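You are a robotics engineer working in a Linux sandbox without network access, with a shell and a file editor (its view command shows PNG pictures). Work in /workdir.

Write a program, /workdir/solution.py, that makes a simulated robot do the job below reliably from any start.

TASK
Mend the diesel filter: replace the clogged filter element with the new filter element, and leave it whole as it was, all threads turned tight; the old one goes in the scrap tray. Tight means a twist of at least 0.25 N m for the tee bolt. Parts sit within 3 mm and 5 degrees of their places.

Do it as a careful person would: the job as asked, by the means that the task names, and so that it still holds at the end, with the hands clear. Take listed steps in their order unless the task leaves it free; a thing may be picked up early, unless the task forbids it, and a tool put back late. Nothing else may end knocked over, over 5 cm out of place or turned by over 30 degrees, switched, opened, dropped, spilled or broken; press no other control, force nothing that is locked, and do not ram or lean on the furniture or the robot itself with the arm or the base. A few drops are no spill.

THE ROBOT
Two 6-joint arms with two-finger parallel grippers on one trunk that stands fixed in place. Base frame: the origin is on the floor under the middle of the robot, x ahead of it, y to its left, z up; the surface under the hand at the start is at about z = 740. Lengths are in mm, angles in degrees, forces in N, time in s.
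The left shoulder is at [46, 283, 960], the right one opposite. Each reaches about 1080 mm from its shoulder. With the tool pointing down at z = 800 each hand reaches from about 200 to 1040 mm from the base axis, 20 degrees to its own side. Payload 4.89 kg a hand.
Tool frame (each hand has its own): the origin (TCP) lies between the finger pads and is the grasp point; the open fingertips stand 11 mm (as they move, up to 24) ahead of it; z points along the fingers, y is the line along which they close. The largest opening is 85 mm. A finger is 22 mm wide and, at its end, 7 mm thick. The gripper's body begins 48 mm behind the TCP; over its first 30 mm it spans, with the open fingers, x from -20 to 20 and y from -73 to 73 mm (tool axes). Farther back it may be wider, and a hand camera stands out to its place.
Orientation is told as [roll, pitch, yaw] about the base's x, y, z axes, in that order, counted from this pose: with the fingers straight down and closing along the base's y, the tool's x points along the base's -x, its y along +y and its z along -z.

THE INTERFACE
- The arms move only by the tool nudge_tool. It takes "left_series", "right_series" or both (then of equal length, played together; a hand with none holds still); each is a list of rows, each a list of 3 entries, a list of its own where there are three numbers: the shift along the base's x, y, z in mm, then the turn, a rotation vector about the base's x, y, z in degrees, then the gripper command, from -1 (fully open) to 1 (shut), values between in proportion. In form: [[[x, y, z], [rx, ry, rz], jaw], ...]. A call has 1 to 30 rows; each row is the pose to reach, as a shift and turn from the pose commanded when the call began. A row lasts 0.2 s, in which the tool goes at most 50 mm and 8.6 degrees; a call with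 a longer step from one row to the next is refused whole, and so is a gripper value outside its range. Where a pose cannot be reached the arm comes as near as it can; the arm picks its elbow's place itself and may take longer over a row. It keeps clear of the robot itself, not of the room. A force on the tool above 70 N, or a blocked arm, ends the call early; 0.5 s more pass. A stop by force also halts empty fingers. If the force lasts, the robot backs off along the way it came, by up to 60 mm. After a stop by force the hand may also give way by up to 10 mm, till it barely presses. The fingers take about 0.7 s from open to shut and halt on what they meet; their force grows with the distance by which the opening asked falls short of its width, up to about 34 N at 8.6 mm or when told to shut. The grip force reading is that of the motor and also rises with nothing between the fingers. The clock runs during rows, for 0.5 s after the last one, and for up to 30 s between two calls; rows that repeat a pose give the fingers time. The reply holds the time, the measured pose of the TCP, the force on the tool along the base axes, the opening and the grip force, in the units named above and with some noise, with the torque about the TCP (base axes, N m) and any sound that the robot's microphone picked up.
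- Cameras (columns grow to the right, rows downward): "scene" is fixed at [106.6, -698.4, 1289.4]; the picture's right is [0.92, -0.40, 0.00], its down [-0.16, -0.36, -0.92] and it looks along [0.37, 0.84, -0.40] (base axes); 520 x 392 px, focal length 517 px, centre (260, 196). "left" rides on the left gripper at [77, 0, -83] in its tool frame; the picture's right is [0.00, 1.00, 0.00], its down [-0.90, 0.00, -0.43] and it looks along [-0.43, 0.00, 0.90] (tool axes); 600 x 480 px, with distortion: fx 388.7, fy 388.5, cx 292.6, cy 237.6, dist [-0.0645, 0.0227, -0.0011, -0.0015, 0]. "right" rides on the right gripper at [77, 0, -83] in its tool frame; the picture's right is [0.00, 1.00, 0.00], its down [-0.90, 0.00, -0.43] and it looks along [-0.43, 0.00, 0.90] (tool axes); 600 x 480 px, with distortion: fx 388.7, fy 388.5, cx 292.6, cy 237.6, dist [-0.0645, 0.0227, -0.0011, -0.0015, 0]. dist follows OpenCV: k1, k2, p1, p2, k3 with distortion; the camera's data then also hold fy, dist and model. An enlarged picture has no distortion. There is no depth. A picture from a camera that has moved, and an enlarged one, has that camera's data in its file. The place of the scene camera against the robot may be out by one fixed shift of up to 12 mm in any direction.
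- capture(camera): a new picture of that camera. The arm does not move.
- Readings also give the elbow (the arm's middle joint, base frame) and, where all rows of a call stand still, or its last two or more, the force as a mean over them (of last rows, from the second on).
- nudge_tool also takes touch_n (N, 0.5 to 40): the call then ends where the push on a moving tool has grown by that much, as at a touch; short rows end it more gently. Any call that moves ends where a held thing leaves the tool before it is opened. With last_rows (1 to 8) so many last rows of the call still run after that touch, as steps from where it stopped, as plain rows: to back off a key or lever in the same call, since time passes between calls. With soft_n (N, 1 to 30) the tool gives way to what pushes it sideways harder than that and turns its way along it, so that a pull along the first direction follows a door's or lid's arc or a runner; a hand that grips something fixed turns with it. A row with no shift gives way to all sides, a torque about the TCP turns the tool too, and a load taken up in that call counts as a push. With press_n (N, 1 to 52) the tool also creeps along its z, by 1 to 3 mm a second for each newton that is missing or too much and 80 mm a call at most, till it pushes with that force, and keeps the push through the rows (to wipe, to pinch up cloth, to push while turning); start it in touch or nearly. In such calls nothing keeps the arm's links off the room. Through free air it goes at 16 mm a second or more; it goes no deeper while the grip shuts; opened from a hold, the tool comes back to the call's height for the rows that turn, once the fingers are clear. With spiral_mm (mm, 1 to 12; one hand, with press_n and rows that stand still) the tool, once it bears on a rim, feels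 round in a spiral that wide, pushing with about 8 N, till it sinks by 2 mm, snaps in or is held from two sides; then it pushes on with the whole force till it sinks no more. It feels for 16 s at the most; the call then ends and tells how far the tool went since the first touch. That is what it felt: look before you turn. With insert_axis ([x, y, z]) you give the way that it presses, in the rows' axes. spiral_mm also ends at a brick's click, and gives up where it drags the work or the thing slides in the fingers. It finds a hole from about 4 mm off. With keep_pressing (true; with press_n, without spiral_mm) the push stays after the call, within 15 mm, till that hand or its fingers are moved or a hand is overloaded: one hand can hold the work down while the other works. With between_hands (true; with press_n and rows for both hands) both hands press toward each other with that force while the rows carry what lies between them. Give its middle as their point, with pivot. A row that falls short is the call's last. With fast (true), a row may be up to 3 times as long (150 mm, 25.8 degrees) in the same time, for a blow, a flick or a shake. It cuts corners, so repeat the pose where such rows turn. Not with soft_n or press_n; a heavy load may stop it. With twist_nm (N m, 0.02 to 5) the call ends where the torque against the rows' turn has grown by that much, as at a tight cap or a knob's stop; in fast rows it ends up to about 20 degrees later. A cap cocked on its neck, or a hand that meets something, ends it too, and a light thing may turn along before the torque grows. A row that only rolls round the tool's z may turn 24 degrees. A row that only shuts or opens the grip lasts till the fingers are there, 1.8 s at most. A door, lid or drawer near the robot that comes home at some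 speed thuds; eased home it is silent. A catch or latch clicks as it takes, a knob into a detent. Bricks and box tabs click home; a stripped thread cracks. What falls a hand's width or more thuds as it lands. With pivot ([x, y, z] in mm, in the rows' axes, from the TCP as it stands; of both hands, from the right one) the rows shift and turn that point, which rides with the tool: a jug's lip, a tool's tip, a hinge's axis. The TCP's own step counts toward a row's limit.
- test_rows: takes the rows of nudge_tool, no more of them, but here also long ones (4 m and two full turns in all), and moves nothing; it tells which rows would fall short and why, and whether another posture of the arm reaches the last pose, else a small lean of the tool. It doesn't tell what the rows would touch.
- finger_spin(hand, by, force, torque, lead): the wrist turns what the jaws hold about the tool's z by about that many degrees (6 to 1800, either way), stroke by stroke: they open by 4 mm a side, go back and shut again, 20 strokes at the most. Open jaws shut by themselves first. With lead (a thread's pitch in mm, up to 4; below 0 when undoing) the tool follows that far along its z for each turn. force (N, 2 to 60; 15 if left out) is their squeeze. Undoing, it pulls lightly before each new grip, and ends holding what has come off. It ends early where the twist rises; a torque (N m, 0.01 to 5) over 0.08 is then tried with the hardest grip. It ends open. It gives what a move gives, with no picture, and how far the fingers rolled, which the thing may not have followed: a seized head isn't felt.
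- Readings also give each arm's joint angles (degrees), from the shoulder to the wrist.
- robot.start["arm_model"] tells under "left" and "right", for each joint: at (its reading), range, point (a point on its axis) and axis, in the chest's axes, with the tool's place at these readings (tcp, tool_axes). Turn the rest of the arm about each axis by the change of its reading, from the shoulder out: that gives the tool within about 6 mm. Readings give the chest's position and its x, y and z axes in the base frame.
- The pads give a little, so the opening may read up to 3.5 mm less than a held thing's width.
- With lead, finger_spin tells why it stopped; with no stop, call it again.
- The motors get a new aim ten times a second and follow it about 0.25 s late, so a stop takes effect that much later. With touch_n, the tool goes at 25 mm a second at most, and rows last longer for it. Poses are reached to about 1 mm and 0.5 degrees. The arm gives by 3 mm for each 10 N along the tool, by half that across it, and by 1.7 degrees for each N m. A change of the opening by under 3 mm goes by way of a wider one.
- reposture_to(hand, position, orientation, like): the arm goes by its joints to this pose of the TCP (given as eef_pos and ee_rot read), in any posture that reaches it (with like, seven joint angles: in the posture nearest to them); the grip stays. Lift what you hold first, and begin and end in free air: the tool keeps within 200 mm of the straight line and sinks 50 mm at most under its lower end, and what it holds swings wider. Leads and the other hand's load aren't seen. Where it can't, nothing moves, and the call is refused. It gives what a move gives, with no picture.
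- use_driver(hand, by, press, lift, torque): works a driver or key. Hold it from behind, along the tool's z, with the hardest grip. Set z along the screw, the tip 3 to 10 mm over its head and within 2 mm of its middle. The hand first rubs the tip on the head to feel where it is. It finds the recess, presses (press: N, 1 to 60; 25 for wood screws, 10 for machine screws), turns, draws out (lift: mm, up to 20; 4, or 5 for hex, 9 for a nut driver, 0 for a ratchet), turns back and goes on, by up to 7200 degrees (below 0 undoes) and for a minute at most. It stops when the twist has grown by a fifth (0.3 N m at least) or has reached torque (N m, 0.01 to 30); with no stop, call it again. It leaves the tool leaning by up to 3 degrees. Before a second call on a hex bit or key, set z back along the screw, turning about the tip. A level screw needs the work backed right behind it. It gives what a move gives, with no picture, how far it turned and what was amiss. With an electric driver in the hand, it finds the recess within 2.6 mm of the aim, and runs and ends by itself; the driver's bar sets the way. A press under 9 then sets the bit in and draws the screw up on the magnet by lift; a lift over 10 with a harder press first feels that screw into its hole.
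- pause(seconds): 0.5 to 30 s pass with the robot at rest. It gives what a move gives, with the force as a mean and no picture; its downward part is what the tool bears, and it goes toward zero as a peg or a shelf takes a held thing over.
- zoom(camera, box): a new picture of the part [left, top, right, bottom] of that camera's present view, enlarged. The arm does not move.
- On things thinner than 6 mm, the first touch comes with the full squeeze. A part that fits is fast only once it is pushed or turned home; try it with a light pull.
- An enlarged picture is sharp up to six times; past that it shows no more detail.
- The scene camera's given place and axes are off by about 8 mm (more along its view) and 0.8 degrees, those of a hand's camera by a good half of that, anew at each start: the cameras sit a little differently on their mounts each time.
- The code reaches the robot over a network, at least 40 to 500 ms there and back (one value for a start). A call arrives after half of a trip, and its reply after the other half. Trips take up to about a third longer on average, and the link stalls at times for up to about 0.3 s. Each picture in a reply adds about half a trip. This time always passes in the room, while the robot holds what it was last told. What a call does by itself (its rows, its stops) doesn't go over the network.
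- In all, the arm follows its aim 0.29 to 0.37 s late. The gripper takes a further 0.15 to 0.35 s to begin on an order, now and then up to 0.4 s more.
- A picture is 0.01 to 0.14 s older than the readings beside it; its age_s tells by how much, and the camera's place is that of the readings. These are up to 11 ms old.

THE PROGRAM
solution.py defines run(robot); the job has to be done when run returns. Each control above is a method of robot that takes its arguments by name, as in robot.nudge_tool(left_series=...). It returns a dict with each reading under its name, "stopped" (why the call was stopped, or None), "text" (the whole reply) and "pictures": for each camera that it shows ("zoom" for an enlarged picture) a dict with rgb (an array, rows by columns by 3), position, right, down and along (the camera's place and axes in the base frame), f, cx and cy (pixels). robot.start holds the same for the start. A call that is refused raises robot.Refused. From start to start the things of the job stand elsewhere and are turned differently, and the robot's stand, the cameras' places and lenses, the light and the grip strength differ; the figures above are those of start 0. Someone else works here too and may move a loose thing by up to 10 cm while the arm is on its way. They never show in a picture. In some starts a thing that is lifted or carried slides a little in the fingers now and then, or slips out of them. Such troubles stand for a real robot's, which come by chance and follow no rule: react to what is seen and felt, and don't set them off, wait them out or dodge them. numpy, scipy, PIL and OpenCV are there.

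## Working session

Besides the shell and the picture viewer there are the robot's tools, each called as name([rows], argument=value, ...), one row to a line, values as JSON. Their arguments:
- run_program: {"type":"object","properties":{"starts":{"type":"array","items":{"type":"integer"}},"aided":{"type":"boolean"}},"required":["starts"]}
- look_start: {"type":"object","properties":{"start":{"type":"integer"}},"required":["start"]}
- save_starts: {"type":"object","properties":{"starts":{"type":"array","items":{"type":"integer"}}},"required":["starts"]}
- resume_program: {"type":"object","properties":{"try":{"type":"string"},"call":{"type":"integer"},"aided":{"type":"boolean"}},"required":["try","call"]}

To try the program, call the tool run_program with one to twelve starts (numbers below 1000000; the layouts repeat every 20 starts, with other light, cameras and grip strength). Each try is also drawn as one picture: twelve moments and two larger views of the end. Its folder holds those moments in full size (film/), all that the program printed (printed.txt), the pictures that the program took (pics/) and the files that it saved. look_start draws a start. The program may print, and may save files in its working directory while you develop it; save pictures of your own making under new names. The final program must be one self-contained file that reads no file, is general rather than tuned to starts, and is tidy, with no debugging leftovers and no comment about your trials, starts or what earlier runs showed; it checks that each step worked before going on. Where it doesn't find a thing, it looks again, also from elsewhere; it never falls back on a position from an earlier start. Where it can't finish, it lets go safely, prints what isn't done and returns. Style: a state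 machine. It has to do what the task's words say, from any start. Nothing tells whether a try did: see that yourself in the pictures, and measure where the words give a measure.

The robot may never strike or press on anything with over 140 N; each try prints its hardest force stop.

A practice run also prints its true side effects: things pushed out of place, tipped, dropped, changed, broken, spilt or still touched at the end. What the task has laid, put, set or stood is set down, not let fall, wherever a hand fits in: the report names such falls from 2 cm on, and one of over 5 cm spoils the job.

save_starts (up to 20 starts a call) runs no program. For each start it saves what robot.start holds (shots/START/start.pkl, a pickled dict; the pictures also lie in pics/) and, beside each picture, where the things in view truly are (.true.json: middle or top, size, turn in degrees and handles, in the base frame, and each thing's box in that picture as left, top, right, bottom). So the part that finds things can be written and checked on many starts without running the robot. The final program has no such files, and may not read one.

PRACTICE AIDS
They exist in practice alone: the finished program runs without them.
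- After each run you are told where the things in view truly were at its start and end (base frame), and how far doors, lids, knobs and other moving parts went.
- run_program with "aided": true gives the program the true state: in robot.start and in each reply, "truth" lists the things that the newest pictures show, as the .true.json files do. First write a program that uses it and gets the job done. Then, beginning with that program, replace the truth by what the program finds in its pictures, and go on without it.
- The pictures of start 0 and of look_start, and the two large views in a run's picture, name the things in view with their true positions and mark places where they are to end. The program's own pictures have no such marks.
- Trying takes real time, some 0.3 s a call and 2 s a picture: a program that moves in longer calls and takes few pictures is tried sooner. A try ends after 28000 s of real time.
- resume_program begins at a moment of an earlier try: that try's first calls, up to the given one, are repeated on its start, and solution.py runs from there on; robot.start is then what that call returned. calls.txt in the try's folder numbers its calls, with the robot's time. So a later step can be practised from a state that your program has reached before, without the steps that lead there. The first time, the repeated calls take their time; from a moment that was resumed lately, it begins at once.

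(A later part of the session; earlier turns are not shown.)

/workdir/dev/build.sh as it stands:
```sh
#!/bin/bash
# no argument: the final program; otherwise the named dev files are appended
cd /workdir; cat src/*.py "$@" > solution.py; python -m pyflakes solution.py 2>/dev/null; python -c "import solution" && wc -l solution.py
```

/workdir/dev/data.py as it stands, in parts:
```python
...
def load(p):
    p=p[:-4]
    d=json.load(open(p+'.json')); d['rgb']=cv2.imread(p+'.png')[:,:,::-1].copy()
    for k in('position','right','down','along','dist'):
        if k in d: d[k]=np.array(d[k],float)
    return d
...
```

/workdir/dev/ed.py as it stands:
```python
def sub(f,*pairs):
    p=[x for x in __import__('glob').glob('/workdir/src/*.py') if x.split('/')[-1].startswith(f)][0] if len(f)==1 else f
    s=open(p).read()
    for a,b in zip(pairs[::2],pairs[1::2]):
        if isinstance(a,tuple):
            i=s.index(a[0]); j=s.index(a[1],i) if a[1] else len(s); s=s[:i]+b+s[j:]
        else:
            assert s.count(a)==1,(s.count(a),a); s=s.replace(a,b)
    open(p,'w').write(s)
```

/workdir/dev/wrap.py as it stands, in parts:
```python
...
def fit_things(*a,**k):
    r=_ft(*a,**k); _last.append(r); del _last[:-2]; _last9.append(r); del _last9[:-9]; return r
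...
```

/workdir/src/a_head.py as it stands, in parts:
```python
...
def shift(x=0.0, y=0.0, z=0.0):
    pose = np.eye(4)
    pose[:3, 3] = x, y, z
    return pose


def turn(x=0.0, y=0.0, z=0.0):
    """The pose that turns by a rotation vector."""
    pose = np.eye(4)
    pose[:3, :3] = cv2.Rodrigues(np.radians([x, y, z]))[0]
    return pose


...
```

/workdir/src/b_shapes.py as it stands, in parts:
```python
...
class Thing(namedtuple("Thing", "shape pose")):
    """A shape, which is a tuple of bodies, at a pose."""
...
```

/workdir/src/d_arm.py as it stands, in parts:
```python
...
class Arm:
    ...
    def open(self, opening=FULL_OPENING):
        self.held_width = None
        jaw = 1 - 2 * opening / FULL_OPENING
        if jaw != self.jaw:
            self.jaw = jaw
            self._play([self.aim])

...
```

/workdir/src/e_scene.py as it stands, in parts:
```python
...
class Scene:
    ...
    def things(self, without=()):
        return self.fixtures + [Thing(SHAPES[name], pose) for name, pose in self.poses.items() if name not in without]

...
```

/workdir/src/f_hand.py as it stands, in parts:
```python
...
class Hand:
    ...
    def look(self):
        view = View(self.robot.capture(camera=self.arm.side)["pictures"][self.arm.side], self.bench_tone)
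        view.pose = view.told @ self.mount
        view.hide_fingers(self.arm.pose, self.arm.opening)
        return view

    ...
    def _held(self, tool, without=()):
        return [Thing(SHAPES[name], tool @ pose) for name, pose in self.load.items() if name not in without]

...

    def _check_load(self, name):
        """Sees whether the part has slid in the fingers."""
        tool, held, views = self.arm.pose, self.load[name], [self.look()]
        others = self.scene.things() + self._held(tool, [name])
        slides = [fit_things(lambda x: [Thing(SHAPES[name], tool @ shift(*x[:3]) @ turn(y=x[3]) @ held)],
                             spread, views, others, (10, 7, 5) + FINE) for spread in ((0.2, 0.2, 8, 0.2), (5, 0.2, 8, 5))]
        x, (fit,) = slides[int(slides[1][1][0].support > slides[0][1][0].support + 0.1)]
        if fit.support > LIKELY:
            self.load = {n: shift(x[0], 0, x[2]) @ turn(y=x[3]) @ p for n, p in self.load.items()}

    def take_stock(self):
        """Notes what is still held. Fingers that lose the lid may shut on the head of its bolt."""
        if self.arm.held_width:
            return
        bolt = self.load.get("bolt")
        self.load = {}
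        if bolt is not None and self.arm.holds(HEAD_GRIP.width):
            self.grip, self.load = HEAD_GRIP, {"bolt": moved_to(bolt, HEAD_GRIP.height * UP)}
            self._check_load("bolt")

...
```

```bash
cd /workdir && cat src/g_*
```

```text
# ---------------------------------------------------------------- the job

BENCH_LEVEL = 740.0
SNUG, TIGHT = 0.2, 0.75     # N m: the twist that tells that the bolt is down, and the one added to it

# Lookouts are (x, y, z, yaw, lean about y) of the hand, counted from a point on the bench.
OVER_THE_FILTER = ((-20, 0, 380, 0, 0),)
ROUND_THE_FILTER = ((0, 0, 280, 90, 0), (20, 0, 285, 0, 25), (-60, 0, 255, 0, -20), (0, 0, 265, -90, 0),
                    (0, 0, 300, -165, 0))
OVER_THE_BENCH = ((-110, 220, 390, 0, 0), (-140, 0, 390, 0, 0), (-120, -220, 390, 0, 0))
FARTHER_OUT = ((-110, -420, 400, 0, 0), (60, -150, 400, -120, 0), (60, 150, 400, -160, 0), (-110, 430, 400, 0, 0))
CLOSE_BY = ((0, 0, 230, 60, 0), (0, 0, 230, -60, 0))


class Job:
    """The state machine. Each state is a method that gives the next one; after a setback the
    bench is surveyed anew, and the job goes on from what is seen there."""

    MOST_SETBACKS = 6

    def __init__(self, robot):
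        self.robot = robot
        self.hand = Hand(robot, "left")
        self.arm = self.hand.arm
        self.scene = None
        self.album = []
        self.bolt_home = None
        self.screwed, self.scrapped, self.tight = True, False, False

    def run(self):
        setbacks = Counter()
        state = self.make_room
        while state:
            print(state.__name__.replace("_", " "))
            try:
                state = state()
            except (Setback, self.robot.Refused) as trouble:
                print(f"  setback: {trouble}")
                setbacks[state] += 1
                if state == self.withdraw:
                    break
                state = self.withdraw if setbacks[state] > self.MOST_SETBACKS else self.recover
        self.report()

    def next_step(self):
        scene = self.scene
        if self.screwed:
            return self.withdraw if self.tight else self.unscrew_bolt
        if not scene.seated("new element"):
            if apart(scene.poses["lid"], scene.foot) < 90 or tilt(scene.poses["lid"]) > 4:
                return self.set_lid_aside
            return self.fit_new_element if self.scrapped else self.scrap_clogged_element
        if not scene.seated("lid"):
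            return self.put_lid_on
        return self.tighten_bolt if scene.bolt_in_lid() else self.put_bolt_in

    def report(self):
        seated = self.scene.seated if self.scene else lambda name: False
        aims = {"the clogged element is not in the scrap tray": self.scrapped,
                "the new element is not in the housing": seated("new element"),
                "the lid is not back on": seated("lid"),
                "the tee bolt has not been tightened": self.tight}
        left = [text for text, done in aims.items() if not done]
        print("Not done: " + "; ".join(left) if left else "Done: the filter is mended.")

    # States that look

    def make_room(self):
        """Moves the idle hand out to its own side, above everything."""
        idle = Arm(self.robot, "right")
        idle.go(pointing_down((450, -520, BENCH_LEVEL + 420)))
        return self.find_filter

    def find_filter(self):
        """Looks closely at each blue lump that the scene camera shows, then along the bench."""
        overview = View(self.robot.capture(camera="scene")["pictures"]["scene"])
        lumps = blobs([overview], "blue", 36, [BENCH_LEVEL + LID_SEAT], (550, 0), 450, 3)
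        for x, y in [*lumps[:, :2], (480, 100), (480, -150), (480, 350)]:
            self.hand.bench_tone = None
            view, = self.hand.look_from(np.array([x, y, BENCH_LEVEL]), OVER_THE_FILTER)
            self.hand.bench_tone = view.bench_tone
            for lump in blobs([view], "blue", 36, [BENCH_LEVEL + LID_SEAT], (x, y), 200, 2):
                lid = fit_thing(Thing(LID, shift(*lump)), (20, 20, 6, 0, 0, 0), [view])
                if lid.support > 0.45 and self.measure_filter(at_height(lid.thing.pose, BENCH_LEVEL), view):
                    return self.survey
        raise Setback("the filter is not to be seen")

    def measure_filter(self, foot, first_view):
        """Fits the whole filter and the camera's mount together, to views from all round."""
        views = [first_view] + self.hand.look_from(foot[:3, 3], ROUND_THE_FILTER)
        bar = bar_heading(views, raised(foot, SEATS["bolt"]))

        def model(x):
            for view in views:
                view.pose = view.told @ shift(*x[:3]) @ turn(*x[3:6])
            base = foot @ shift(*x[6:9])
            return [Thing(BOARD, base @ turn(z=x[9])), Thing(LID, raised(base, SEATS["lid"])),
                    Thing(BOLT, raised(base, SEATS["bolt"]) @ turn(z=bar + x[10]))]

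        x, fits = fit_things(model, (5, 5, 5, 0.6, 0.6, 0.6, 15, 15, 5, 10, 15), views,
                             [Thing(HOUSING, foot)], COARSE + FINE + (1,))
        if min(fit.support for fit in fits) < 0.5:
            return False
        board, lid, self.bolt_home = (fit.thing.pose for fit in fits)
        self.hand.mount = shift(*x[:3]) @ turn(*x[3:6])
        self.scene = self.hand.scene = Scene(board)
        self.scene.poses = {"lid": lid, "bolt": self.bolt_home, "clogged element": self.scene.seat("clogged element")}
        self.album = views
        return True

    def survey(self):
        """Finds every loose thing, and maps the rest of the bench."""
        scene = self.scene
        views = self.hand.look_from(scene.foot[:3, 3], OVER_THE_BENCH)
        for name in SHAPES:
            if "element" in name and scene.seated(name) or name == "bolt" and scene.see_bolt_in_lid(views):
                continue
            if not scene.confirm(name, views, SURE) and not self.find(name, views):
                views += self.hand.look_from(scene.foot[:3, 3], FARTHER_OUT)
                if not self.find(name, views):
                    raise Setback(f"the {name} is not to be seen")
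        scene.clutter = scene.clutter or [Clutter(self.album + views, scene.foot, scene.things())]
        self.scrapped = self.scrapped and scene.in_tray("clogged element")
        return self.next_step()

    def find(self, name, views):
        fit = self.scene.search(name, views, self.scene.foot[:3, 3], 450)
        if fit and fit.support > LIKELY:
            spot = at_height(fit.thing.pose, self.scene.level)[:3, 3]
            fit = self.scene.search(name, self.hand.look_from(spot, CLOSE_BY), spot, 30)
            if fit and fit.support > 0.45:
                self.scene.note(name, fit.thing.pose)
        return name in self.scene.poses

    def recover(self):
        """Lets things come to rest and gets the hand free of them."""
        if not self.scene:
            return self.find_filter
        self.arm.wait(2)
        self.hand.take_stock()
        if self.hand.load:
            self.stand_aside(next(iter(self.hand.load)))
        elif self.arm.opening > 5:
            self.arm.open(min(self.arm.opening + 40, FULL_OPENING))
        self.arm.go(at_height(self.arm.aim, max(self.arm.aim[2, 3], self.scene.level + 280)), LOADED)
        self.arm.open()
        return self.survey

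    # States that move a part

    def move(self, name, targets, depth, into=None):
        """Takes a part to the best of some targets, and sees that it stands there."""
        hand, scene = self.hand, self.scene
        plan = hand.plan(name, targets)
        if name not in hand.load:
            hand.pick(name, plan)
        hand.put(name, plan, depth, into)
        views = [hand.look()]
        scene.poses[name] = plan.target
        if name != "bolt" and not scene.confirm(name, views):
            raise Setback(f"the {name} did not stay where it was put")
        if name in ("lid", "bolt") and scene.bolt_in_lid():
            self.see_bolt(views)

    def see_bolt(self, views):
        if not self.scene.see_bolt_in_lid(views):
            raise Setback("the bolt is not to be seen in the lid")

    def upright_at(self, name, place, height):
        """The part standing over a place, facing as it does now."""
        return shift(*place[:3, 3]) @ shift(z=height) @ turn(z=heading(self.hand.pose_of(name)[:3, 1]) - 90)

    def stand_aside(self, name):
        """Stands a part on a free place; the bolt goes into the socket on the board."""
        if name == "bolt":
            self.move(name, [(self.upright_at(name, self.scene.socket, 0), 0)], 50)
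        else:
            self.move(name, [(self.upright_at(name, self.scene.free_place(name), HALF), 0)], 25)

    def bring_home(self, name, depth):
        if tilt(self.scene.poses[name]) > 20:
            return self.stand_aside(name)
        self.move(name, [(self.upright_at(name, self.scene.foot, SEATS[name]), 0)], depth)
        if not self.scene.seated(name):
            raise Setback(f"the {name} is not seated")

    def set_lid_aside(self):
        self.stand_aside("lid")
        return self.next_step()

    def scrap_clogged_element(self):
        name = "clogged element"
        self.move(name, [(self.upright_at(name, self.scene.poses["tray"], TRAY_FLOOR + HALF), 0)], 35, "tray")
        self.scrapped = self.scene.in_tray(name)
        return self.next_step()

    def fit_new_element(self):
        self.bring_home("new element", 40)
        return self.next_step()

    def put_lid_on(self):
        self.bring_home("lid", 70)
        return self.next_step()

    def put_bolt_in(self):
        self.move("bolt", [(self.upright_at("bolt", self.scene.seat("bolt"), THREAD), 0)], SHANK)
        return self.next_step()

    # States that turn the bolt

    def grip_head(self, yaw, height):
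        """Takes the bolt by its head, across the bar; height is how far the head is off the lid."""
        position = carry(self.scene.seat("bolt"), (HEAD_GRIP.height + height) * UP)
        self.arm.open(HEAD_GRIP.opening)
        if np.linalg.norm(self.arm.aim[:3, 3] - position) > 10:
            self.hand.travel(pointing_down(position + 35 * UP, yaw))
            if self.arm.feel(pointing_down(position, yaw)):
                raise Setback("the hand met something on its way to the bolt")
        else:
            self.arm.roll(yaw, position[2] - self.arm.aim[2, 3])
            self.arm.go(pointing_down(position, yaw))
        if not self.arm.grip(HEAD_GRIP.width):
            self.arm.open(HEAD_GRIP.opening)
            raise Setback("the fingers did not get the bolt's head")

    def leave_bolt(self):
        self.arm.open(HEAD_GRIP.opening)
        self.arm.go(raised(self.arm.aim, HOVER), LOADED)
        self.see_bolt([self.hand.look()])

    def bolt_state(self, middle_yaw):
        """The hand's yaw nearest to the given one that suits the bar, and how far the head is off the lid."""
        bolt = self.scene.poses["bolt"]
        return middle_yaw + wrap(heading(bolt[:3, 0]) - middle_yaw, 180), bolt[2, 3] - self.bolt_home[2, 3]

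    def unscrew_bolt(self):
        """Half turns, each ending in a light pull, until the bolt comes up with the hand."""
        yaw, height = self.bolt_state(-60)
        for _ in range(int(3 * THREAD / PITCH)):
            self.grip_head(yaw, min(height, THREAD))
            start = self.arm.pose[2, 3]
            self.arm.roll(90, 4)
            height, yaw = height + PITCH * (90 - yaw) / 360, -90
            if self.arm.pose[2, 3] > start + 2.6 and self.arm.pull < 3:
                self.screwed = False
                self.arm.go(raised(self.arm.aim, -3))
                self.leave_bolt()
                return self.next_step()
        self.leave_bolt()
        raise Setback("the bolt does not come free")

    def tighten_bolt(self):
        """Half turns until the twist rises, then a slow turn on to well over the twist asked for."""
        yaw, height = self.bolt_state(40)
        for _ in range(int(3 * THREAD / PITCH)):
            self.grip_head(yaw, max(height, 0))
            if (self.arm.roll(-90, -1.5, 12, twist_nm=SNUG) and
                    self.arm.roll(bearing_of(self.arm.aim)[0] - 80, 0, 3, twist_nm=TIGHT)):
                self.screwed = True
                self.leave_bolt()
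                return self.inspect
            end = bearing_of(self.arm.aim)[0]
            height, yaw = height - PITCH * (yaw - end) / 360, 40 + wrap(end - 40, 180)
        self.leave_bolt()
        raise Setback("the bolt does not get tight")

    def inspect(self):
        """Sees from three sides that the twist has come from a bolt that is down on a seated lid."""
        scene = self.scene
        views = self.hand.look_from(scene.foot[:3, 3], ROUND_THE_FILTER[2:])
        lid = fit_thing(Thing(LID, scene.seat("lid")), (3, 3, 3, 3, 3, 0), views, scene.things(["lid"]), (5,) + FINE)
        scene.poses["lid"] = lid.thing.pose
        self.see_bolt(views)
        self.tight = lid.support > SURE and scene.seated("lid") and scene.seated("bolt")
        if not self.tight:
            raise Setback("lid and bolt do not sit as they did")
        return self.survey

    def withdraw(self):
        """Lowers whatever is still held onto what is under it, lets go and lifts the hand clear."""
        if self.hand.load and self.arm.held_width:
            self.arm.feel(at_height(self.arm.aim, BENCH_LEVEL))
        self.arm.open()
        self.arm.go(at_height(self.arm.aim, BENCH_LEVEL + 400))


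def run(robot):
    Job(robot).run()
```

```bash
cd /workdir && cat > /tmp/e.py <<'EOF'
exec(open('dev/ed.py').read())
sub('f',('    def _check_load','    def take_stock'),'''    def _check_load(self, name, sags=(0,)):
        """Sees whether the part has slid in the fingers: along them, or any way if that fits much better."""
        tool, held, views = self.arm.pose, self.load[name], [self.look()]
        others = self.scene.things() + self._held(tool, [name])
        ways = [((5, 0.2, 8, 5, 10), 0)] if name == "bolt" else [((0.2, 0.2, 8, 0.2, 0), 0), ((5, 0.2, 8, 5, 0), 0.1)]
        best, slide = LIKELY, np.eye(4)
        for sag, (spread, doubt) in product(sags, ways):
            def slid(x):
                return shift(x[0], x[1], x[2] + sag) @ turn(y=x[3])

            x, (fit,) = fit_things(lambda x: [Thing(SHAPES[name], tool @ slid(x) @ held @ turn(z=x[4]))],
                                   spread, views, others, (10, 7, 5) + FINE)
            if fit.support - doubt > best:
                best, slide = fit.support - doubt, slid(x * (1, 0, 1, 1, 1))
        self.load = {n: slide @ pose for n, pose in self.load.items()}

''','''            self._check_load("bolt")''','''            self._check_load("bolt", sags=(0, 8, 16))''')
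EOF
python /tmp/e.py && dev/build.sh dev/wrap.py
```

```text
1333 solution.py
```

run_program(starts=[11,14,15,16,17,18], aided=true)

```text
start 11: the program ran to its end; ended at 652 s after 297 calls; force stops 0; side effects: none; picture: runs/017_start11/film.png
truly, at the start (base frame, mm): new filter element middle [454.0, -124.0, 776.0], turned -132.0 degrees; filter lid middle [470.0, 40.0, 880.0], turned -90.0 degrees; tee bolt middle [470.0, 40.0, 887.0], turned -90.0 degrees; scrap tray top [320.0, -115.0, 744.0], turned -90.0 degrees; leaflet middle [667.0, 89.0, 873.0], turned -77.0 degrees; wiring chart middle [726.0, -450.0, 873.0], turned -90.0 degrees; yellow plug middle [448.0, -237.0, 748.0], turned -90.0 degrees; jaw crown middle [525.0, 375.0, 750.0], turned -90.0 degrees; feeder arm middle [309.0, 333.0, 773.0], turned -70.0 degrees; top nut middle [415.0, 375.0, 750.0], turned -90.0 degrees
truly, at the end (base frame, mm): filter lid middle [470.0, 39.0, 880.0], turned -90.0 degrees; tee bolt middle [470.0, 40.0, 887.0], turned 65.0 degrees; clogged filter element middle [321.0, -115.0, 780.0], turned -90.0 degrees; scrap tray top [320.0, -115.0, 744.0], turned -90.0 degrees; scrap tray middle [320.0, -115.0, 752.0], turned -90.0 degrees; yellow plug middle [448.0, -237.0, 748.0], turned -90.0 degrees; yellow lead middle [335.0, -285.0, 743.0]; red plug middle [448.0, -498.0, 748.0], turned -90.0 degrees; red plug middle [448.0, -402.0, 748.0], turned -90.0 degrees; yellow plug middle [448.0, -333.0, 748.0], turned -90.0 degrees; wiring chart middle [726.0, -450.0, 873.0], turned -90.0 degrees; red lead middle [335.0, -450.0, 743.0]
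  setback: the arm fell short of its aim
Done: the filter is mended.

start 14: the program ran to its end; ended at 612 s after 261 calls; force stops 0; side effects: none; picture: runs/017_start14/film.png
truly, at the start (base frame, mm): new filter element middle [467.0, -71.0, 776.0], turned -112.0 degrees; filter lid middle [470.0, 90.0, 880.0], turned -90.0 degrees; tee bolt middle [470.0, 90.0, 887.0], turned -90.0 degrees; scrap tray top [320.0, -65.0, 744.0], turned -90.0 degrees; leaflet middle [693.0, 85.0, 873.0], turned -98.0 degrees; jaw crown middle [525.0, 425.0, 750.0], turned -90.0 degrees; leaflet middle [714.0, 595.0, 873.0], turned -90.0 degrees; yellow plug middle [448.0, -187.0, 748.0], turned -90.0 degrees; yellow plug middle [448.0, -283.0, 748.0], turned -90.0 degrees
truly, at the end (base frame, mm): filter lid middle [470.0, 90.0, 880.0], turned -90.0 degrees; tee bolt middle [470.0, 90.0, 887.0], turned 62.0 degrees; clogged filter element middle [320.0, -64.0, 780.0], turned -90.0 degrees; scrap tray top [320.0, -65.0, 744.0], turned -90.0 degrees; scrap tray middle [320.0, -65.0, 752.0], turned -90.0 degrees; yellow plug middle [448.0, -187.0, 748.0], turned -90.0 degrees; yellow lead middle [335.0, -235.0, 743.0]; red plug middle [448.0, -448.0, 748.0], turned -90.0 degrees; yellow plug middle [448.0, -283.0, 748.0], turned -90.0 degrees; red plug middle [448.0, -352.0, 748.0], turned -90.0 degrees; wiring chart middle [726.0, -400.0, 873.0], turned -90.0 degrees; red lead middle [335.0, -400.0, 743.0]
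Done: the filter is mended.

start 15: the program ran to its end; ended at 732 s after 295 calls; force stops 0; side effects: none; picture: runs/017_start15/film.png
truly, at the start (base frame, mm): new filter element middle [457.0, -112.0, 776.0], turned -64.0 degrees; filter lid middle [470.0, 40.0, 880.0], turned -90.0 degrees; tee bolt middle [470.0, 40.0, 887.0], turned -90.0 degrees; scrap tray top [320.0, -115.0, 744.0], turned -90.0 degrees; leaflet middle [685.0, 48.0, 873.0], turned -92.0 degrees; yellow plug middle [448.0, -237.0, 748.0], turned -90.0 degrees; yellow plug middle [448.0, -333.0, 748.0], turned -90.0 degrees; wiring chart middle [726.0, -450.0, 873.0], turned -90.0 degrees; red plug middle [448.0, -402.0, 748.0], turned -90.0 degrees; yellow lead middle [335.0, -285.0, 743.0]; scrap tray middle [320.0, -115.0, 752.0], turned -90.0 degrees; red plug middle [448.0, -498.0, 748.0], turned -90.0 degrees; jaw crown middle [525.0, 375.0, 750.0], turned -90.0 degrees
truly, at the end (base frame, mm): filter lid middle [470.0, 39.0, 880.0], turned -90.0 degrees; tee bolt middle [470.0, 40.0, 887.0], turned 64.0 degrees; clogged filter element middle [319.0, -115.0, 780.0], turned -90.0 degrees; scrap tray top [320.0, -115.0, 744.0], turned -90.0 degrees; scrap tray middle [320.0, -115.0, 752.0], turned -90.0 degrees; yellow plug middle [448.0, -237.0, 748.0], turned -90.0 degrees; yellow lead middle [335.0, -285.0, 743.0]; red plug middle [448.0, -498.0, 748.0], turned -90.0 degrees; red plug middle [448.0, -402.0, 748.0], turned -90.0 degrees; yellow plug middle [448.0, -333.0, 748.0], turned -90.0 degrees; wiring chart middle [726.0, -450.0, 873.0], turned -90.0 degrees; red lead middle [335.0, -450.0, 743.0]
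  setback: the arm fell short of its aim
Done: the filter is mended.

start 16: the program ran to its end; ended at 567 s after 261 calls; force stops 0; side effects: none; picture: runs/017_start16/film.png
truly, at the start (base frame, mm): new filter element middle [510.0, -70.0, 776.0], turned -15.0 degrees; filter lid middle [520.0, 140.0, 880.0], turned -90.0 degrees; tee bolt middle [520.0, 140.0, 887.0], turned -90.0 degrees; scrap tray top [370.0, -15.0, 744.0], turned -90.0 degrees; leaflet middle [729.0, 179.0, 873.0], turned -83.0 degrees; yellow plug middle [498.0, -137.0, 748.0], turned -90.0 degrees
truly, at the end (base frame, mm): filter lid middle [520.0, 141.0, 880.0], turned -90.0 degrees; tee bolt middle [520.0, 140.0, 887.0], turned 66.0 degrees; clogged filter element middle [370.0, -14.0, 780.0], turned -90.0 degrees; scrap tray top [370.0, -15.0, 744.0], turned -90.0 degrees; scrap tray middle [370.0, -15.0, 752.0], turned -90.0 degrees; yellow plug middle [498.0, -137.0, 748.0], turned -90.0 degrees; yellow lead middle [385.0, -185.0, 743.0]; yellow plug middle [498.0, -233.0, 748.0], turned -90.0 degrees; red plug middle [498.0, -398.0, 748.0], turned -90.0 degrees
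Done: the filter is mended.

start 17: the program ran to its end; ended at 549 s after 259 calls; force stops 0; side effects: none; picture: runs/017_start17/film.png
truly, at the start (base frame, mm): new filter element middle [557.0, -61.0, 776.0], turned 77.0 degrees; filter lid middle [470.0, 90.0, 880.0], turned -90.0 degrees; tee bolt middle [470.0, 90.0, 887.0], turned -90.0 degrees; scrap tray top [320.0, -65.0, 744.0], turned -90.0 degrees; jaw crown middle [525.0, 425.0, 750.0], turned -90.0 degrees; leaflet middle [714.0, 92.0, 873.0], turned -91.0 degrees; yellow plug middle [448.0, -187.0, 748.0], turned -90.0 degrees; leaflet middle [714.0, 595.0, 873.0], turned -90.0 degrees; top nut middle [415.0, 425.0, 750.0], turned -90.0 degrees
truly, at the end (base frame, mm): filter lid middle [470.0, 91.0, 880.0], turned -90.0 degrees; tee bolt middle [470.0, 90.0, 887.0], turned 57.0 degrees; clogged filter element middle [321.0, -65.0, 780.0], turned -90.0 degrees; scrap tray top [320.0, -65.0, 744.0], turned -90.0 degrees; scrap tray middle [320.0, -65.0, 752.0], turned -90.0 degrees; yellow plug middle [448.0, -187.0, 748.0], turned -90.0 degrees; yellow lead middle [335.0, -235.0, 743.0]; red plug middle [448.0, -448.0, 748.0], turned -90.0 degrees; yellow plug middle [448.0, -283.0, 748.0], turned -90.0 degrees; red plug middle [448.0, -352.0, 748.0], turned -90.0 degrees; wiring chart middle [726.0, -400.0, 873.0], turned -90.0 degrees; red lead middle [335.0, -400.0, 743.0]
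Done: the filter is mended.

start 18: the program ran to its end; ended at 536 s after 260 calls; force stops 0; side effects: none; picture: runs/017_start18/film.png
truly, at the start (base frame, mm): new filter element middle [491.0, -77.0, 776.0], turned 58.0 degrees; filter lid middle [470.0, 90.0, 880.0], turned -90.0 degrees; tee bolt middle [470.0, 90.0, 887.0], turned -90.0 degrees; scrap tray top [320.0, -65.0, 744.0], turned -90.0 degrees; leaflet middle [709.0, 82.0, 873.0], turned -88.0 degrees; jaw crown middle [525.0, 425.0, 750.0], turned -90.0 degrees; yellow plug middle [448.0, -187.0, 748.0], turned -90.0 degrees; leaflet middle [714.0, 595.0, 873.0], turned -90.0 degrees; yellow plug middle [448.0, -283.0, 748.0], turned -90.0 degrees; wiring chart middle [726.0, -400.0, 873.0], turned -90.0 degrees; red plug middle [448.0, -352.0, 748.0], turned -90.0 degrees; yellow lead middle [335.0, -235.0, 743.0]; top nut middle [415.0, 425.0, 750.0], turned -90.0 degrees
truly, at the end (base frame, mm): filter lid middle [470.0, 90.0, 880.0], turned -90.0 degrees; tee bolt middle [470.0, 90.0, 887.0], turned 64.0 degrees; clogged filter element middle [320.0, -64.0, 780.0], turned -90.0 degrees; scrap tray middle [320.0, -65.0, 752.0], turned -90.0 degrees; yellow plug middle [448.0, -187.0, 748.0], turned -90.0 degrees; yellow lead middle [335.0, -235.0, 743.0]; red plug middle [448.0, -448.0, 748.0], turned -90.0 degrees; yellow plug middle [448.0, -283.0, 748.0], turned -90.0 degrees; red plug middle [448.0, -352.0, 748.0], turned -90.0 degrees; red lead middle [335.0, -400.0, 743.0]; wiring chart middle [726.0, -400.0, 873.0], turned -90.0 degrees
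Done: the filter is mended.
```

```bash
cd /workdir; for s in 11 15; do echo == $s; grep -n -B6 -A3 "setback" runs/017_start$s/log.txt | cut -c1-220; done; for s in 11 14 15 16 17 18; do echo == $s; grep -E "measure_filter|inspect |search|plan |_check_load" runs/017_start$s/log.txt | cut -c1-230; done
```

```text
== 11
188-156 324.4 4  [470.7, 40.0, 918.4] [-0.1, 0.1, 33.3] F [0.7, 0.0, -1.7] T -0.03 o 51.9   new [470, 40, 898]y-132t0
189-157 picture 27 
190-    _check_load new element [469.9, 39.5, 898.0] tilt 0.1 yaw 78 err [-0.1, -0.5, 0.0] true tilt 0 1.00/0.61 1.00/0.61[[0.2, -0.1, -1.7, 0.1, 0.0], [0.4, -0.1, -1.9, 0.3, 0.0]] (0.1s)
191-158 326.3 4  [470.9, 39.9, 917.0] [-0.1, 0.1, 33.3] F [0.3, -0.4, -0.8] T 0.02 o 51.9   new [470, 40, 896]y-132t0
192-159 328.8 19 {'touch_n': 4.0} [471.1, 39.9, 900.9] [0.0, 0.2, 33.3] F [0.0, 0.9, 0.0] T -0.04 o 51.9 : the force on the tool changed   new [471, 40, 880]y-132t0
193-160 347.9 2 {'press_n': 12.0, 'spiral_mm': 4, 'insert_axis': [0, 0, -1]} [472.0, 39.7, 876.9] [1.1, -0.1, 33.7] F [-1.39, 0.02, 6.59] T 0.0 o 51.9   new [471, 40, 856]y-131t1
194:##   setback: the arm fell short of its aim
195-## recover
196-161 pause  new [471, 40, 857]y-132t1
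197-162 test_rows every row is in reach 
== 15
187-155 364.0 4  [470.6, 41.2, 916.4] [0.1, 0.1, 40.3] F [0.7, 0.5, -0.7] T 0.01 o 51.9   new [470, 41, 896]y-64t0
188-156 picture 27 
189-    _check_load new element [469.3, 40.1, 896.6] tilt 0.2 yaw -50 err [-0.7, -0.9, 0.6] true tilt 0 1.00/0.45 1.00/0.45[[0.1, 0.3, -1.3, 0.2, 0.0], [-0.3, 0.3, -1.0, 0.7, 0.0]] (0.1s)
190-157 366.5 4  [469.8, 41.7, 915.3] [0.2, -0.4, 40.2] F [0.3, 0.1, -0.8] T -0.06 o 51.9   new [469, 41, 895]y-64t1
191-158 369.1 19 {'touch_n': 4.0} [471.3, 41.0, 900.6] [0.2, -0.4, 40.2] F [0.3, -0.8, -0.7] T 0.0 o 51.9 : the force on the tool changed   new [470, 41, 880]y-64t0
192-159 388.6 2 {'press_n': 12.0, 'spiral_mm': 4, 'insert_axis': [0, 0, -1]} [469.8, 40.9, 876.3] [-0.8, -0.3, 41.3] F [0.42, -0.65, 6.76] T 0.0 o 51.9   new [469, 40, 856]y-63t1
193:##   setback: the arm fell short of its aim
194-## recover
195-160 pause  
196-161 test_rows every row is in reach 
== 11
    measure_filter True [3.6, 0.4, -4.8, -0.1, 0.1, 0.1, -3.8, 4.2, -0.0, -0.0, -3.2] 0.67/0.98 0.94/0.91 0.75/0.92 0.80/0.65 lid [470.1, 39.6, 880.0] tilt 0.0 yaw 0 err [0.1, -0.4, -0.0] true tilt 0 (1.1s)
    search tray [320.3, -116.3, 752.0] tilt 0.0 yaw -0 err [0.3, -1.3, -0.0] true tilt 0 0.74/0.71 (1.1s)
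    search tray [320.4, -115.7, 752.0] tilt 0.0 yaw -0 err [0.4, -0.7, -0.0] true tilt 0 0.97/1.00 (0.2s)
    search new element [454.0, -125.8, 776.7] tilt 0.4 yaw -39 err [0.0, -1.8, 0.7] true tilt 0 0.89/0.69 (4.9s)
    search new element [454.6, -124.9, 774.5] tilt 0.5 yaw 78 err [0.6, -0.9, -1.5] true tilt 0 0.87/1.00 (0.5s)
    plan (44, 34, 64) pick [-90.0, 0.0, 0.0] put [-90.0, 0.0, 0.0] at [470.1, 219.6, 776.0] (0.4s)
    _check_load lid [468.7, 220.4, 799.3] tilt 0.4 yaw 0 err [-0.3, -0.6, -0.7] true tilt 0 0.85/0.71 0.86/0.72[[0.4, -0.3, 0.7, 0.3, 0.0], [1.1, -0.3, 0.3, -0.1, 0.0]] (0.1s)
    plan (21, 54, 85) pick [-0.0, 0.0, 0.0] put [-0.0, 0.0, 0.0] at [320.4, -115.7, 780.0] (0.6s)
    _check_load clogged element [319.9, -115.3, 815.3] tilt 0.2 yaw -0 err [-0.1, -0.3, 0.3] true tilt 0 0.98/0.63 0.98/0.63[[0.2, -0.1, -0.2, 0.2, 0.0], [0.5, -0.1, -0.5, 0.3, 0.0]] (0.1s)
    plan (21, 54, 85) pick [33.0, 0.0, 0.0] put [33.0, 0.0, 0.0] at [470.1, 39.6, 856.0] (1.9s)
    _check_load new element [469.9, 39.5, 898.0] tilt 0.1 yaw 78 err [-0.1, -0.5, 0.0] true tilt 0 1.00/0.61 1.00/0.61[[0.2, -0.1, -1.7, 0.1, 0.0], [0.4, -0.1, -1.9, 0.3, 0.0]] (0.1s)
    plan (21, 54, 85) pick [34.0, 1.0, 1.0] put [34.0, -0.0, -0.0] at [470.1, -140.4, 776.0] (0.0s)
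    _check_load new element [473.0, -141.6, 797.2] tilt 0.4 yaw 79 err [-0.0, -0.6, 0.2] true tilt 0 0.98/0.60 0.98/0.60[[-0.1, -0.2, -0.3, 0.0, 0.0], [-0.2, -0.2, -0.2, 0.2, 0.0]] (0.1s)
    plan (21, 54, 85) pick [-11.0, 0.0, 0.0] put [-11.0, 0.0, 0.0] at [470.1, 39.6, 856.0] (1.5s)
    _check_load new element [469.8, 40.2, 896.7] tilt 0.1 yaw 79 err [0.8, 0.2, -0.3] true tilt 0 0.97/0.64 0.97/0.64[[0.1, -0.4, 0.1, 0.1, 0.0], [0.4, -0.4, -0.0, -0.1, 0.0]] (0.1s)
    plan (44, 34, 64) pick [-90.0, 0.0, 0.0] put [-90.0, 0.0, 0.0] at [470.1, 39.6, 880.0] (0.4s)
    _check_load lid [469.7, 39.9, 949.1] tilt 0.0 yaw 0 err [-0.3, -0.1, -0.9] true tilt 0 0.90/0.72 0.90/0.70[[0.0, 0.1, 0.6, 0.0, 0.0], [0.1, 0.1, 0.3, 0.0, 0.0]] (0.1s)
    inspect lid [470.8, 38.8, 879.8] tilt 1.9 yaw -0 err [0.8, -0.2, -0.2] true tilt 0 (1.5s)
== 14
    measure_filter True [-2.0, -3.4, -5.0, -0.2, 0.1, -0.3, -5.7, -1.5, 0.3, 0.0, -0.0] 0.70/0.97 0.97/0.91 0.71/0.91 0.82/0.63 lid [469.6, 90.1, 880.3] tilt 0.0 yaw 0 err [-0.4, 0.1, 0.3] true tilt 0 (1.0s)
    search tray [319.5, -64.9, 752.3] tilt 0.0 yaw -0 err [-0.5, 0.1, 0.3] true tilt 0 0.74/0.74 (1.0s)
    search tray [319.8, -64.9, 752.3] tilt 0.0 yaw 0 err [-0.2, 0.1, 0.3] true tilt 0 0.96/1.00 (0.2s)
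    search new element [466.5, -71.3, 776.2] tilt 0.5 yaw -57 err [-0.5, -0.3, 0.2] true tilt 0 0.96/0.75 (5.4s)
    search new element [466.8, -71.3, 774.3] tilt 0.2 yaw 0 err [-0.2, -0.3, -1.7] true tilt 0 0.93/1.00 (0.5s)
    plan (44, 34, 64) pick [-75.0, 0.0, 0.0] put [-75.0, 0.0, 0.0] at [469.6, 270.1, 776.3] (0.4s)
    _check_load lid [470.5, 271.9, 800.3] tilt 0.3 yaw -0 err [-0.5, -0.1, -0.7] true tilt 0 0.90/0.70 0.86/0.70[[0.4, -0.1, 1.3, 0.4, 0.0], [1.0, 0.0, 0.5, 0.1, 0.0]] (0.1s)
    plan (21, 54, 85) pick [0.0, 0.0, 0.0] put [0.0, 0.0, 0.0] at [319.8, -64.9, 780.3] (0.7s)
    _check_load clogged element [319.6, -65.4, 815.7] tilt 0.3 yaw 0 err [-0.4, -0.4, 0.7] true tilt 0 1.00/0.64 1.00/0.64[[0.3, -0.1, -0.2, 0.3, 0.0], [0.5, -0.1, -0.4, 0.6, 0.0]] (0.1s)
    plan (21, 54, 85) pick [-45.0, 0.0, 0.0] put [-45.0, 0.0, 0.0] at [469.6, 90.1, 856.3] (1.8s)
    _check_load new element [469.5, 90.5, 898.9] tilt 0.1 yaw 0 err [-0.5, 0.5, 0.9] true tilt 0 0.98/0.56 0.98/0.56[[0.2, -0.0, -2.2, 0.1, 0.0], [0.6, -0.1, -2.4, 0.3, 0.0]] (0.1s)
    plan (44, 34, 64) pick [-75.0, 0.0, 0.0] put [-75.0, 0.0, 0.0] at [469.6, 90.1, 880.3] (0.4s)
    _check_load lid [469.8, 90.2, 948.6] tilt 0.3 yaw 0 err [-0.2, 1.2, 0.6] true tilt 0 0.31/0.65 0.39/0.64[[-0.3, -0.2, -5.8, -0.4, 0.0], [-4.3, -0.0, 2.6, 1.0, 0.0]] (0.1s)
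    inspect lid [470.2, 90.5, 879.8] tilt 0.8 yaw 0 err [0.2, 0.5, -0.2] true tilt 0 (1.3s)
== 15
    measure_filter True [3.0, -4.3, 5.8, 0.0, -0.1, 0.0, -3.7, 2.7, -0.6, 0.0, -0.1] 0.83/0.98 0.94/0.91 0.77/0.89 0.78/0.65 lid [469.6, 40.3, 879.4] tilt 0.0 yaw 0 err [-0.4, 0.3, -0.6] true tilt 0 (1.1s)
    search tray [319.6, -114.6, 751.4] tilt 0.0 yaw 0 err [-0.4, 0.4, -0.6] true tilt 0 0.88/0.67 (1.0s)
    search tray [319.6, -114.3, 751.4] tilt 0.0 yaw -0 err [-0.4, 0.7, -0.6] true tilt 0 0.98/1.00 (0.3s)
    search new element [456.3, -111.6, 775.3] tilt 0.4 yaw -68 err [-0.7, 0.4, -0.7] true tilt 0 0.85/0.70 (5.3s)
    search new element [456.2, -111.7, 774.8] tilt 0.2 yaw -50 err [-0.8, 0.3, -1.2] true tilt 0 0.91/1.00 (0.5s)
    plan (44, 34, 64) pick [-75.0, 0.0, 0.0] put [-75.0, 0.0, 0.0] at [469.6, 220.3, 775.4] (0.4s)
    _check_load lid [470.2, 220.4, 801.0] tilt 0.1 yaw -0 err [0.2, 0.4, -1.0] true tilt 0 0.90/0.64 0.90/0.64[[-0.0, -0.1, -0.2, -0.1, 0.0], [0.2, -0.1, -0.2, -0.2, 0.0]] (0.1s)
    plan (21, 54, 85) pick [0.0, 0.0, 0.0] put [0.0, 0.0, 0.0] at [319.6, -114.3, 779.4] (0.7s)
    _check_load clogged element [319.3, -114.3, 814.1] tilt 0.4 yaw 0 err [0.3, -0.3, -0.9] true tilt 0 0.96/0.48 0.98/0.48[[0.3, 0.2, 0.4, 0.4, 0.0], [0.1, 0.2, 0.4, 1.0, 0.0]] (0.1s)
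    plan (21, 54, 85) pick [40.0, 0.0, 0.0] put [40.0, 0.0, 0.0] at [469.6, 40.3, 855.4] (1.5s)
    _check_load new element [469.3, 40.1, 896.6] tilt 0.2 yaw -50 err [-0.7, -0.9, 0.6] true tilt 0 1.00/0.45 1.00/0.45[[0.1, 0.3, -1.3, 0.2, 0.0], [-0.3, 0.3, -1.0, 0.7, 0.0]] (0.1s)
    plan (21, 54, 85) pick [41.0, -0.0, -1.0] put [41.0, 0.0, -0.0] at [469.6, -139.7, 775.4] (0.0s)
    _check_load new element [467.5, -138.1, 800.0] tilt 0.3 yaw -49 err [-0.5, -0.1, 0.0] true tilt 0 1.00/0.43 0.91/0.46[[-0.0, 0.2, -0.3, 0.1, 0.0], [-2.1, 0.1, 2.3, 1.8, 0.0]] (0.1s)
    plan (21, 54, 85) pick [-4.0, 0.0, 0.0] put [-4.0, 0.0, 0.0] at [469.6, 40.3, 855.4] (1.6s)
    _check_load new element [469.3, 40.1, 895.7] tilt 0.5 yaw -49 err [-0.7, 0.1, -0.3] true tilt 0 0.98/0.45 0.91/0.48[[0.3, 0.1, 0.0, 0.5, 0.0], [-1.0, 0.0, 1.4, 1.9, 0.0]] (0.1s)
    plan (44, 34, 64) pick [-75.0, 0.0, 0.0] put [-75.0, 0.0, 0.0] at [469.6, 40.3, 879.4] (0.4s)
    _check_load lid [469.9, 40.2, 948.2] tilt 0.0 yaw -0 err [-0.1, 0.2, -0.8] true tilt 0 0.81/0.64 0.79/0.64[[0.0, -0.5, 0.3, 0.0, 0.0], [0.1, -0.5, 0.3, 0.0, 0.0]] (0.1s)
    inspect lid [469.9, 39.7, 879.8] tilt 0.2 yaw 0 err [-0.1, 0.7, -0.2] true tilt 0 (1.5s)
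== 16
    measure_filter True [1.6, -0.3, -6.0, -0.5, 0.3, 0.0, 1.4, 3.4, -0.3, -0.0, -0.0] 0.67/0.98 0.96/0.91 0.76/0.89 0.79/0.66 lid [520.0, 140.5, 879.7] tilt 0.0 yaw 0 err [0.0, 0.5, -0.3] true tilt 0 (1.1s)
    search tray [370.1, -14.3, 751.7] tilt 0.0 yaw -0 err [0.1, 0.7, -0.3] true tilt 0 0.80/0.70 (1.2s)
    search tray [370.1, -14.3, 751.7] tilt 0.0 yaw 0 err [0.1, 0.7, -0.3] true tilt 0 0.96/1.00 (0.3s)
    search new element [509.7, -69.6, 775.5] tilt 0.2 yaw -96 err [-0.3, 0.4, -0.5] true tilt 0 0.93/0.63 (4.9s)
    search new element [510.1, -69.6, 774.1] tilt 0.6 yaw 8 err [0.1, 0.4, -1.9] true tilt 0 0.90/1.00 (0.5s)
    plan (44, 34, 64) pick [-75.0, 0.0, 0.0] put [-75.0, 0.0, 0.0] at [520.0, 320.5, 775.7] (0.4s)
    _check_load lid [520.3, 321.0, 800.0] tilt 0.4 yaw 0 err [0.3, -0.0, -2.0] true tilt 0 0.90/0.69 0.87/0.69[[0.4, 0.1, 1.2, 0.4, 0.0], [0.9, 0.2, 0.6, 0.2, 0.0]] (0.1s)
    plan (21, 54, 85) pick [-0.0, 0.0, 0.0] put [-0.0, 0.0, 0.0] at [370.1, -14.3, 779.7] (0.7s)
    _check_load clogged element [370.3, -14.0, 814.7] tilt 0.3 yaw -0 err [0.3, 0.0, -0.3] true tilt 0 1.00/0.63 1.00/0.62[[0.3, 0.3, -0.1, 0.3, 0.0], [0.3, 0.3, -0.3, 0.7, 0.0]] (0.1s)
    plan (21, 54, 85) pick [-7.0, 0.0, 0.0] put [-7.0, 0.0, 0.0] at [520.0, 140.5, 855.7] (1.2s)
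    _check_load new element [519.8, 140.9, 898.1] tilt 0.3 yaw 8 err [-0.2, -0.1, 0.1] true tilt 0 1.00/0.61 1.00/0.61[[0.3, 0.5, -2.2, 0.3, 0.0], [0.6, 0.5, -2.4, 0.5, 0.0]] (0.1s)
    plan (44, 34, 64) pick [-75.0, 0.0, 0.0] put [-75.0, 0.0, 0.0] at [520.0, 140.5, 879.7] (0.4s)
    _check_load lid [520.2, 140.5, 948.3] tilt 0.1 yaw -0 err [0.2, 0.5, -1.7] true tilt 0 0.79/0.71 0.75/0.67[[-0.0, 0.3, 1.0, 0.0, 0.0], [-0.9, 0.2, 1.1, 0.7, 0.0]] (0.1s)
    inspect lid [520.4, 141.1, 879.9] tilt 0.8 yaw -0 err [0.4, 0.1, -0.1] true tilt 0 (1.2s)
== 17
    measure_filter True [-2.9, 1.6, -12.0, 0.4, -0.2, 0.2, -6.1, -3.6, 0.8, 0.0, 14.9] 0.67/0.97 0.99/0.92 0.81/0.93 0.81/0.63 lid [470.2, 90.4, 880.8] tilt 0.0 yaw 0 err [0.2, 0.4, 0.8] true tilt 0 (0.9s)
    search tray [320.1, -65.5, 752.8] tilt 0.0 yaw -0 err [0.1, -0.5, 0.8] true tilt 0 0.64/0.76 (1.1s)
    search tray [320.4, -64.9, 752.8] tilt 0.0 yaw 0 err [0.4, 0.1, 0.8] true tilt 0 0.88/1.00 (0.2s)
    search new element [557.2, -61.2, 776.0] tilt 0.2 yaw -57 err [0.2, -0.2, 0.0] true tilt 0 0.87/0.71 (5.5s)
    search new element [557.0, -60.7, 774.1] tilt 0.3 yaw -27 err [-0.0, 0.3, -1.9] true tilt 0 0.86/1.00 (0.5s)
    plan (44, 34, 64) pick [75.0, 0.0, 0.0] put [75.0, 0.0, 0.0] at [470.2, 270.4, 776.8] (0.4s)
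    _check_load lid [469.5, 269.9, 800.8] tilt 0.1 yaw -0 err [0.5, 0.9, 0.8] true tilt 0 0.89/0.70 0.89/0.70[[-0.1, -0.1, 0.3, -0.1, 0.0], [-0.4, -0.1, 0.4, 0.0, 0.0]] (0.1s)
    plan (21, 54, 85) pick [0.0, 0.0, 0.0] put [0.0, 0.0, 0.0] at [320.4, -64.9, 780.8] (0.7s)
    _check_load clogged element [320.2, -65.9, 814.7] tilt 0.2 yaw -0 err [0.2, 0.1, 0.7] true tilt 0 1.00/0.62 1.00/0.64[[0.0, 0.3, 0.2, 0.2, 0.0], [-0.6, 0.4, 0.5, 0.8, 0.0]] (0.1s)
    plan (21, 54, 85) pick [3.0, 0.0, 0.0] put [3.0, 0.0, 0.0] at [470.2, 90.4, 856.8] (0.8s)
    _check_load new element [469.1, 90.6, 899.4] tilt 0.2 yaw -27 err [0.1, -0.4, 0.4] true tilt 0 1.00/0.58 0.98/0.59[[0.2, -0.0, -2.6, 0.2, 0.0], [0.4, -0.0, -2.8, 0.4, 0.0]] (0.1s)
    plan (44, 34, 64) pick [75.0, 0.0, 0.0] put [75.0, 0.0, 0.0] at [470.2, 90.4, 880.8] (0.4s)
    _check_load lid [469.5, 91.3, 949.0] tilt 0.1 yaw -0 err [0.5, 0.3, 0.0] true tilt 0 0.87/0.68 0.87/0.68[[0.0, -0.1, 0.9, 0.0, 0.0], [0.0, -0.1, 0.9, 0.1, 0.0]] (0.1s)
    inspect lid [470.6, 91.0, 880.1] tilt 1.4 yaw 0 err [0.6, 0.0, 0.1] true tilt 0 (1.2s)
== 18
    measure_filter True [-3.8, 0.3, -8.6, -0.5, -0.2, -0.1, 0.7, -4.3, 0.2, -0.1, -0.1] 0.74/0.98 0.93/0.91 0.82/0.88 0.79/0.63 lid [470.1, 90.1, 880.2] tilt 0.0 yaw 0 err [0.1, 0.1, 0.2] true tilt 0 (1.1s)
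    search tray [320.3, -65.6, 752.2] tilt 0.0 yaw -0 err [0.3, -0.6, 0.2] true tilt 0 0.81/0.75 (1.1s)
    search tray [320.3, -64.8, 752.2] tilt 0.0 yaw 0 err [0.3, 0.2, 0.2] true tilt 0 0.97/1.00 (0.2s)
    search new element [491.3, -78.0, 776.8] tilt 0.8 yaw -81 err [0.3, -1.0, 0.8] true tilt 0 0.97/0.77 (5.5s)
    search new element [491.4, -77.2, 773.5] tilt 0.2 yaw -52 err [0.4, -0.2, -2.5] true tilt 0 0.92/1.00 (0.5s)
    plan (44, 34, 64) pick [-75.0, 0.0, 0.0] put [-75.0, 0.0, 0.0] at [470.1, 270.1, 776.2] (0.4s)
    _check_load lid [469.9, 271.1, 801.2] tilt 0.1 yaw -0 err [-0.1, 0.1, -0.8] true tilt 0 0.92/0.70 0.84/0.70[[0.2, 0.1, 0.4, 0.2, 0.0], [0.5, 0.1, -0.6, 0.1, 0.0]] (0.1s)
    plan (21, 54, 85) pick [-0.0, 0.0, 0.0] put [-0.0, 0.0, 0.0] at [320.3, -64.8, 780.2] (0.7s)
    _check_load clogged element [319.9, -65.1, 814.8] tilt 0.2 yaw -0 err [-0.1, -0.1, -0.2] true tilt 0 1.00/0.64 1.00/0.64[[0.1, -0.0, -0.1, 0.2, 0.0], [-0.0, -0.0, -0.1, 0.5, 0.0]] (0.1s)
    plan (21, 54, 85) pick [-22.0, 0.0, 0.0] put [-22.0, 0.0, 0.0] at [470.1, 90.1, 856.2] (1.6s)
    _check_load new element [470.0, 91.3, 899.3] tilt 0.3 yaw -52 err [-0.0, 0.3, 0.3] true tilt 0 0.95/0.58 0.98/0.58[[0.1, 0.1, -3.0, 0.1, 0.0], [0.5, 0.1, -3.3, 0.3, 0.0]] (0.1s)
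    plan (44, 34, 64) pick [75.0, 0.0, 0.0] put [75.0, 0.0, 0.0] at [470.1, 90.1, 880.2] (0.4s)
    _check_load lid [471.4, 91.5, 950.7] tilt 0.1 yaw -0 err [0.4, -0.5, 0.7] true tilt 0 0.88/0.67 0.92/0.67[[-0.1, 0.2, -0.3, -0.1, 0.0], [-0.4, 0.2, -0.2, 0.2, 0.0]] (0.1s)
    inspect lid [470.6, 91.0, 879.7] tilt 1.5 yaw -0 err [0.6, 1.0, -0.3] true tilt 0 (1.2s)
```

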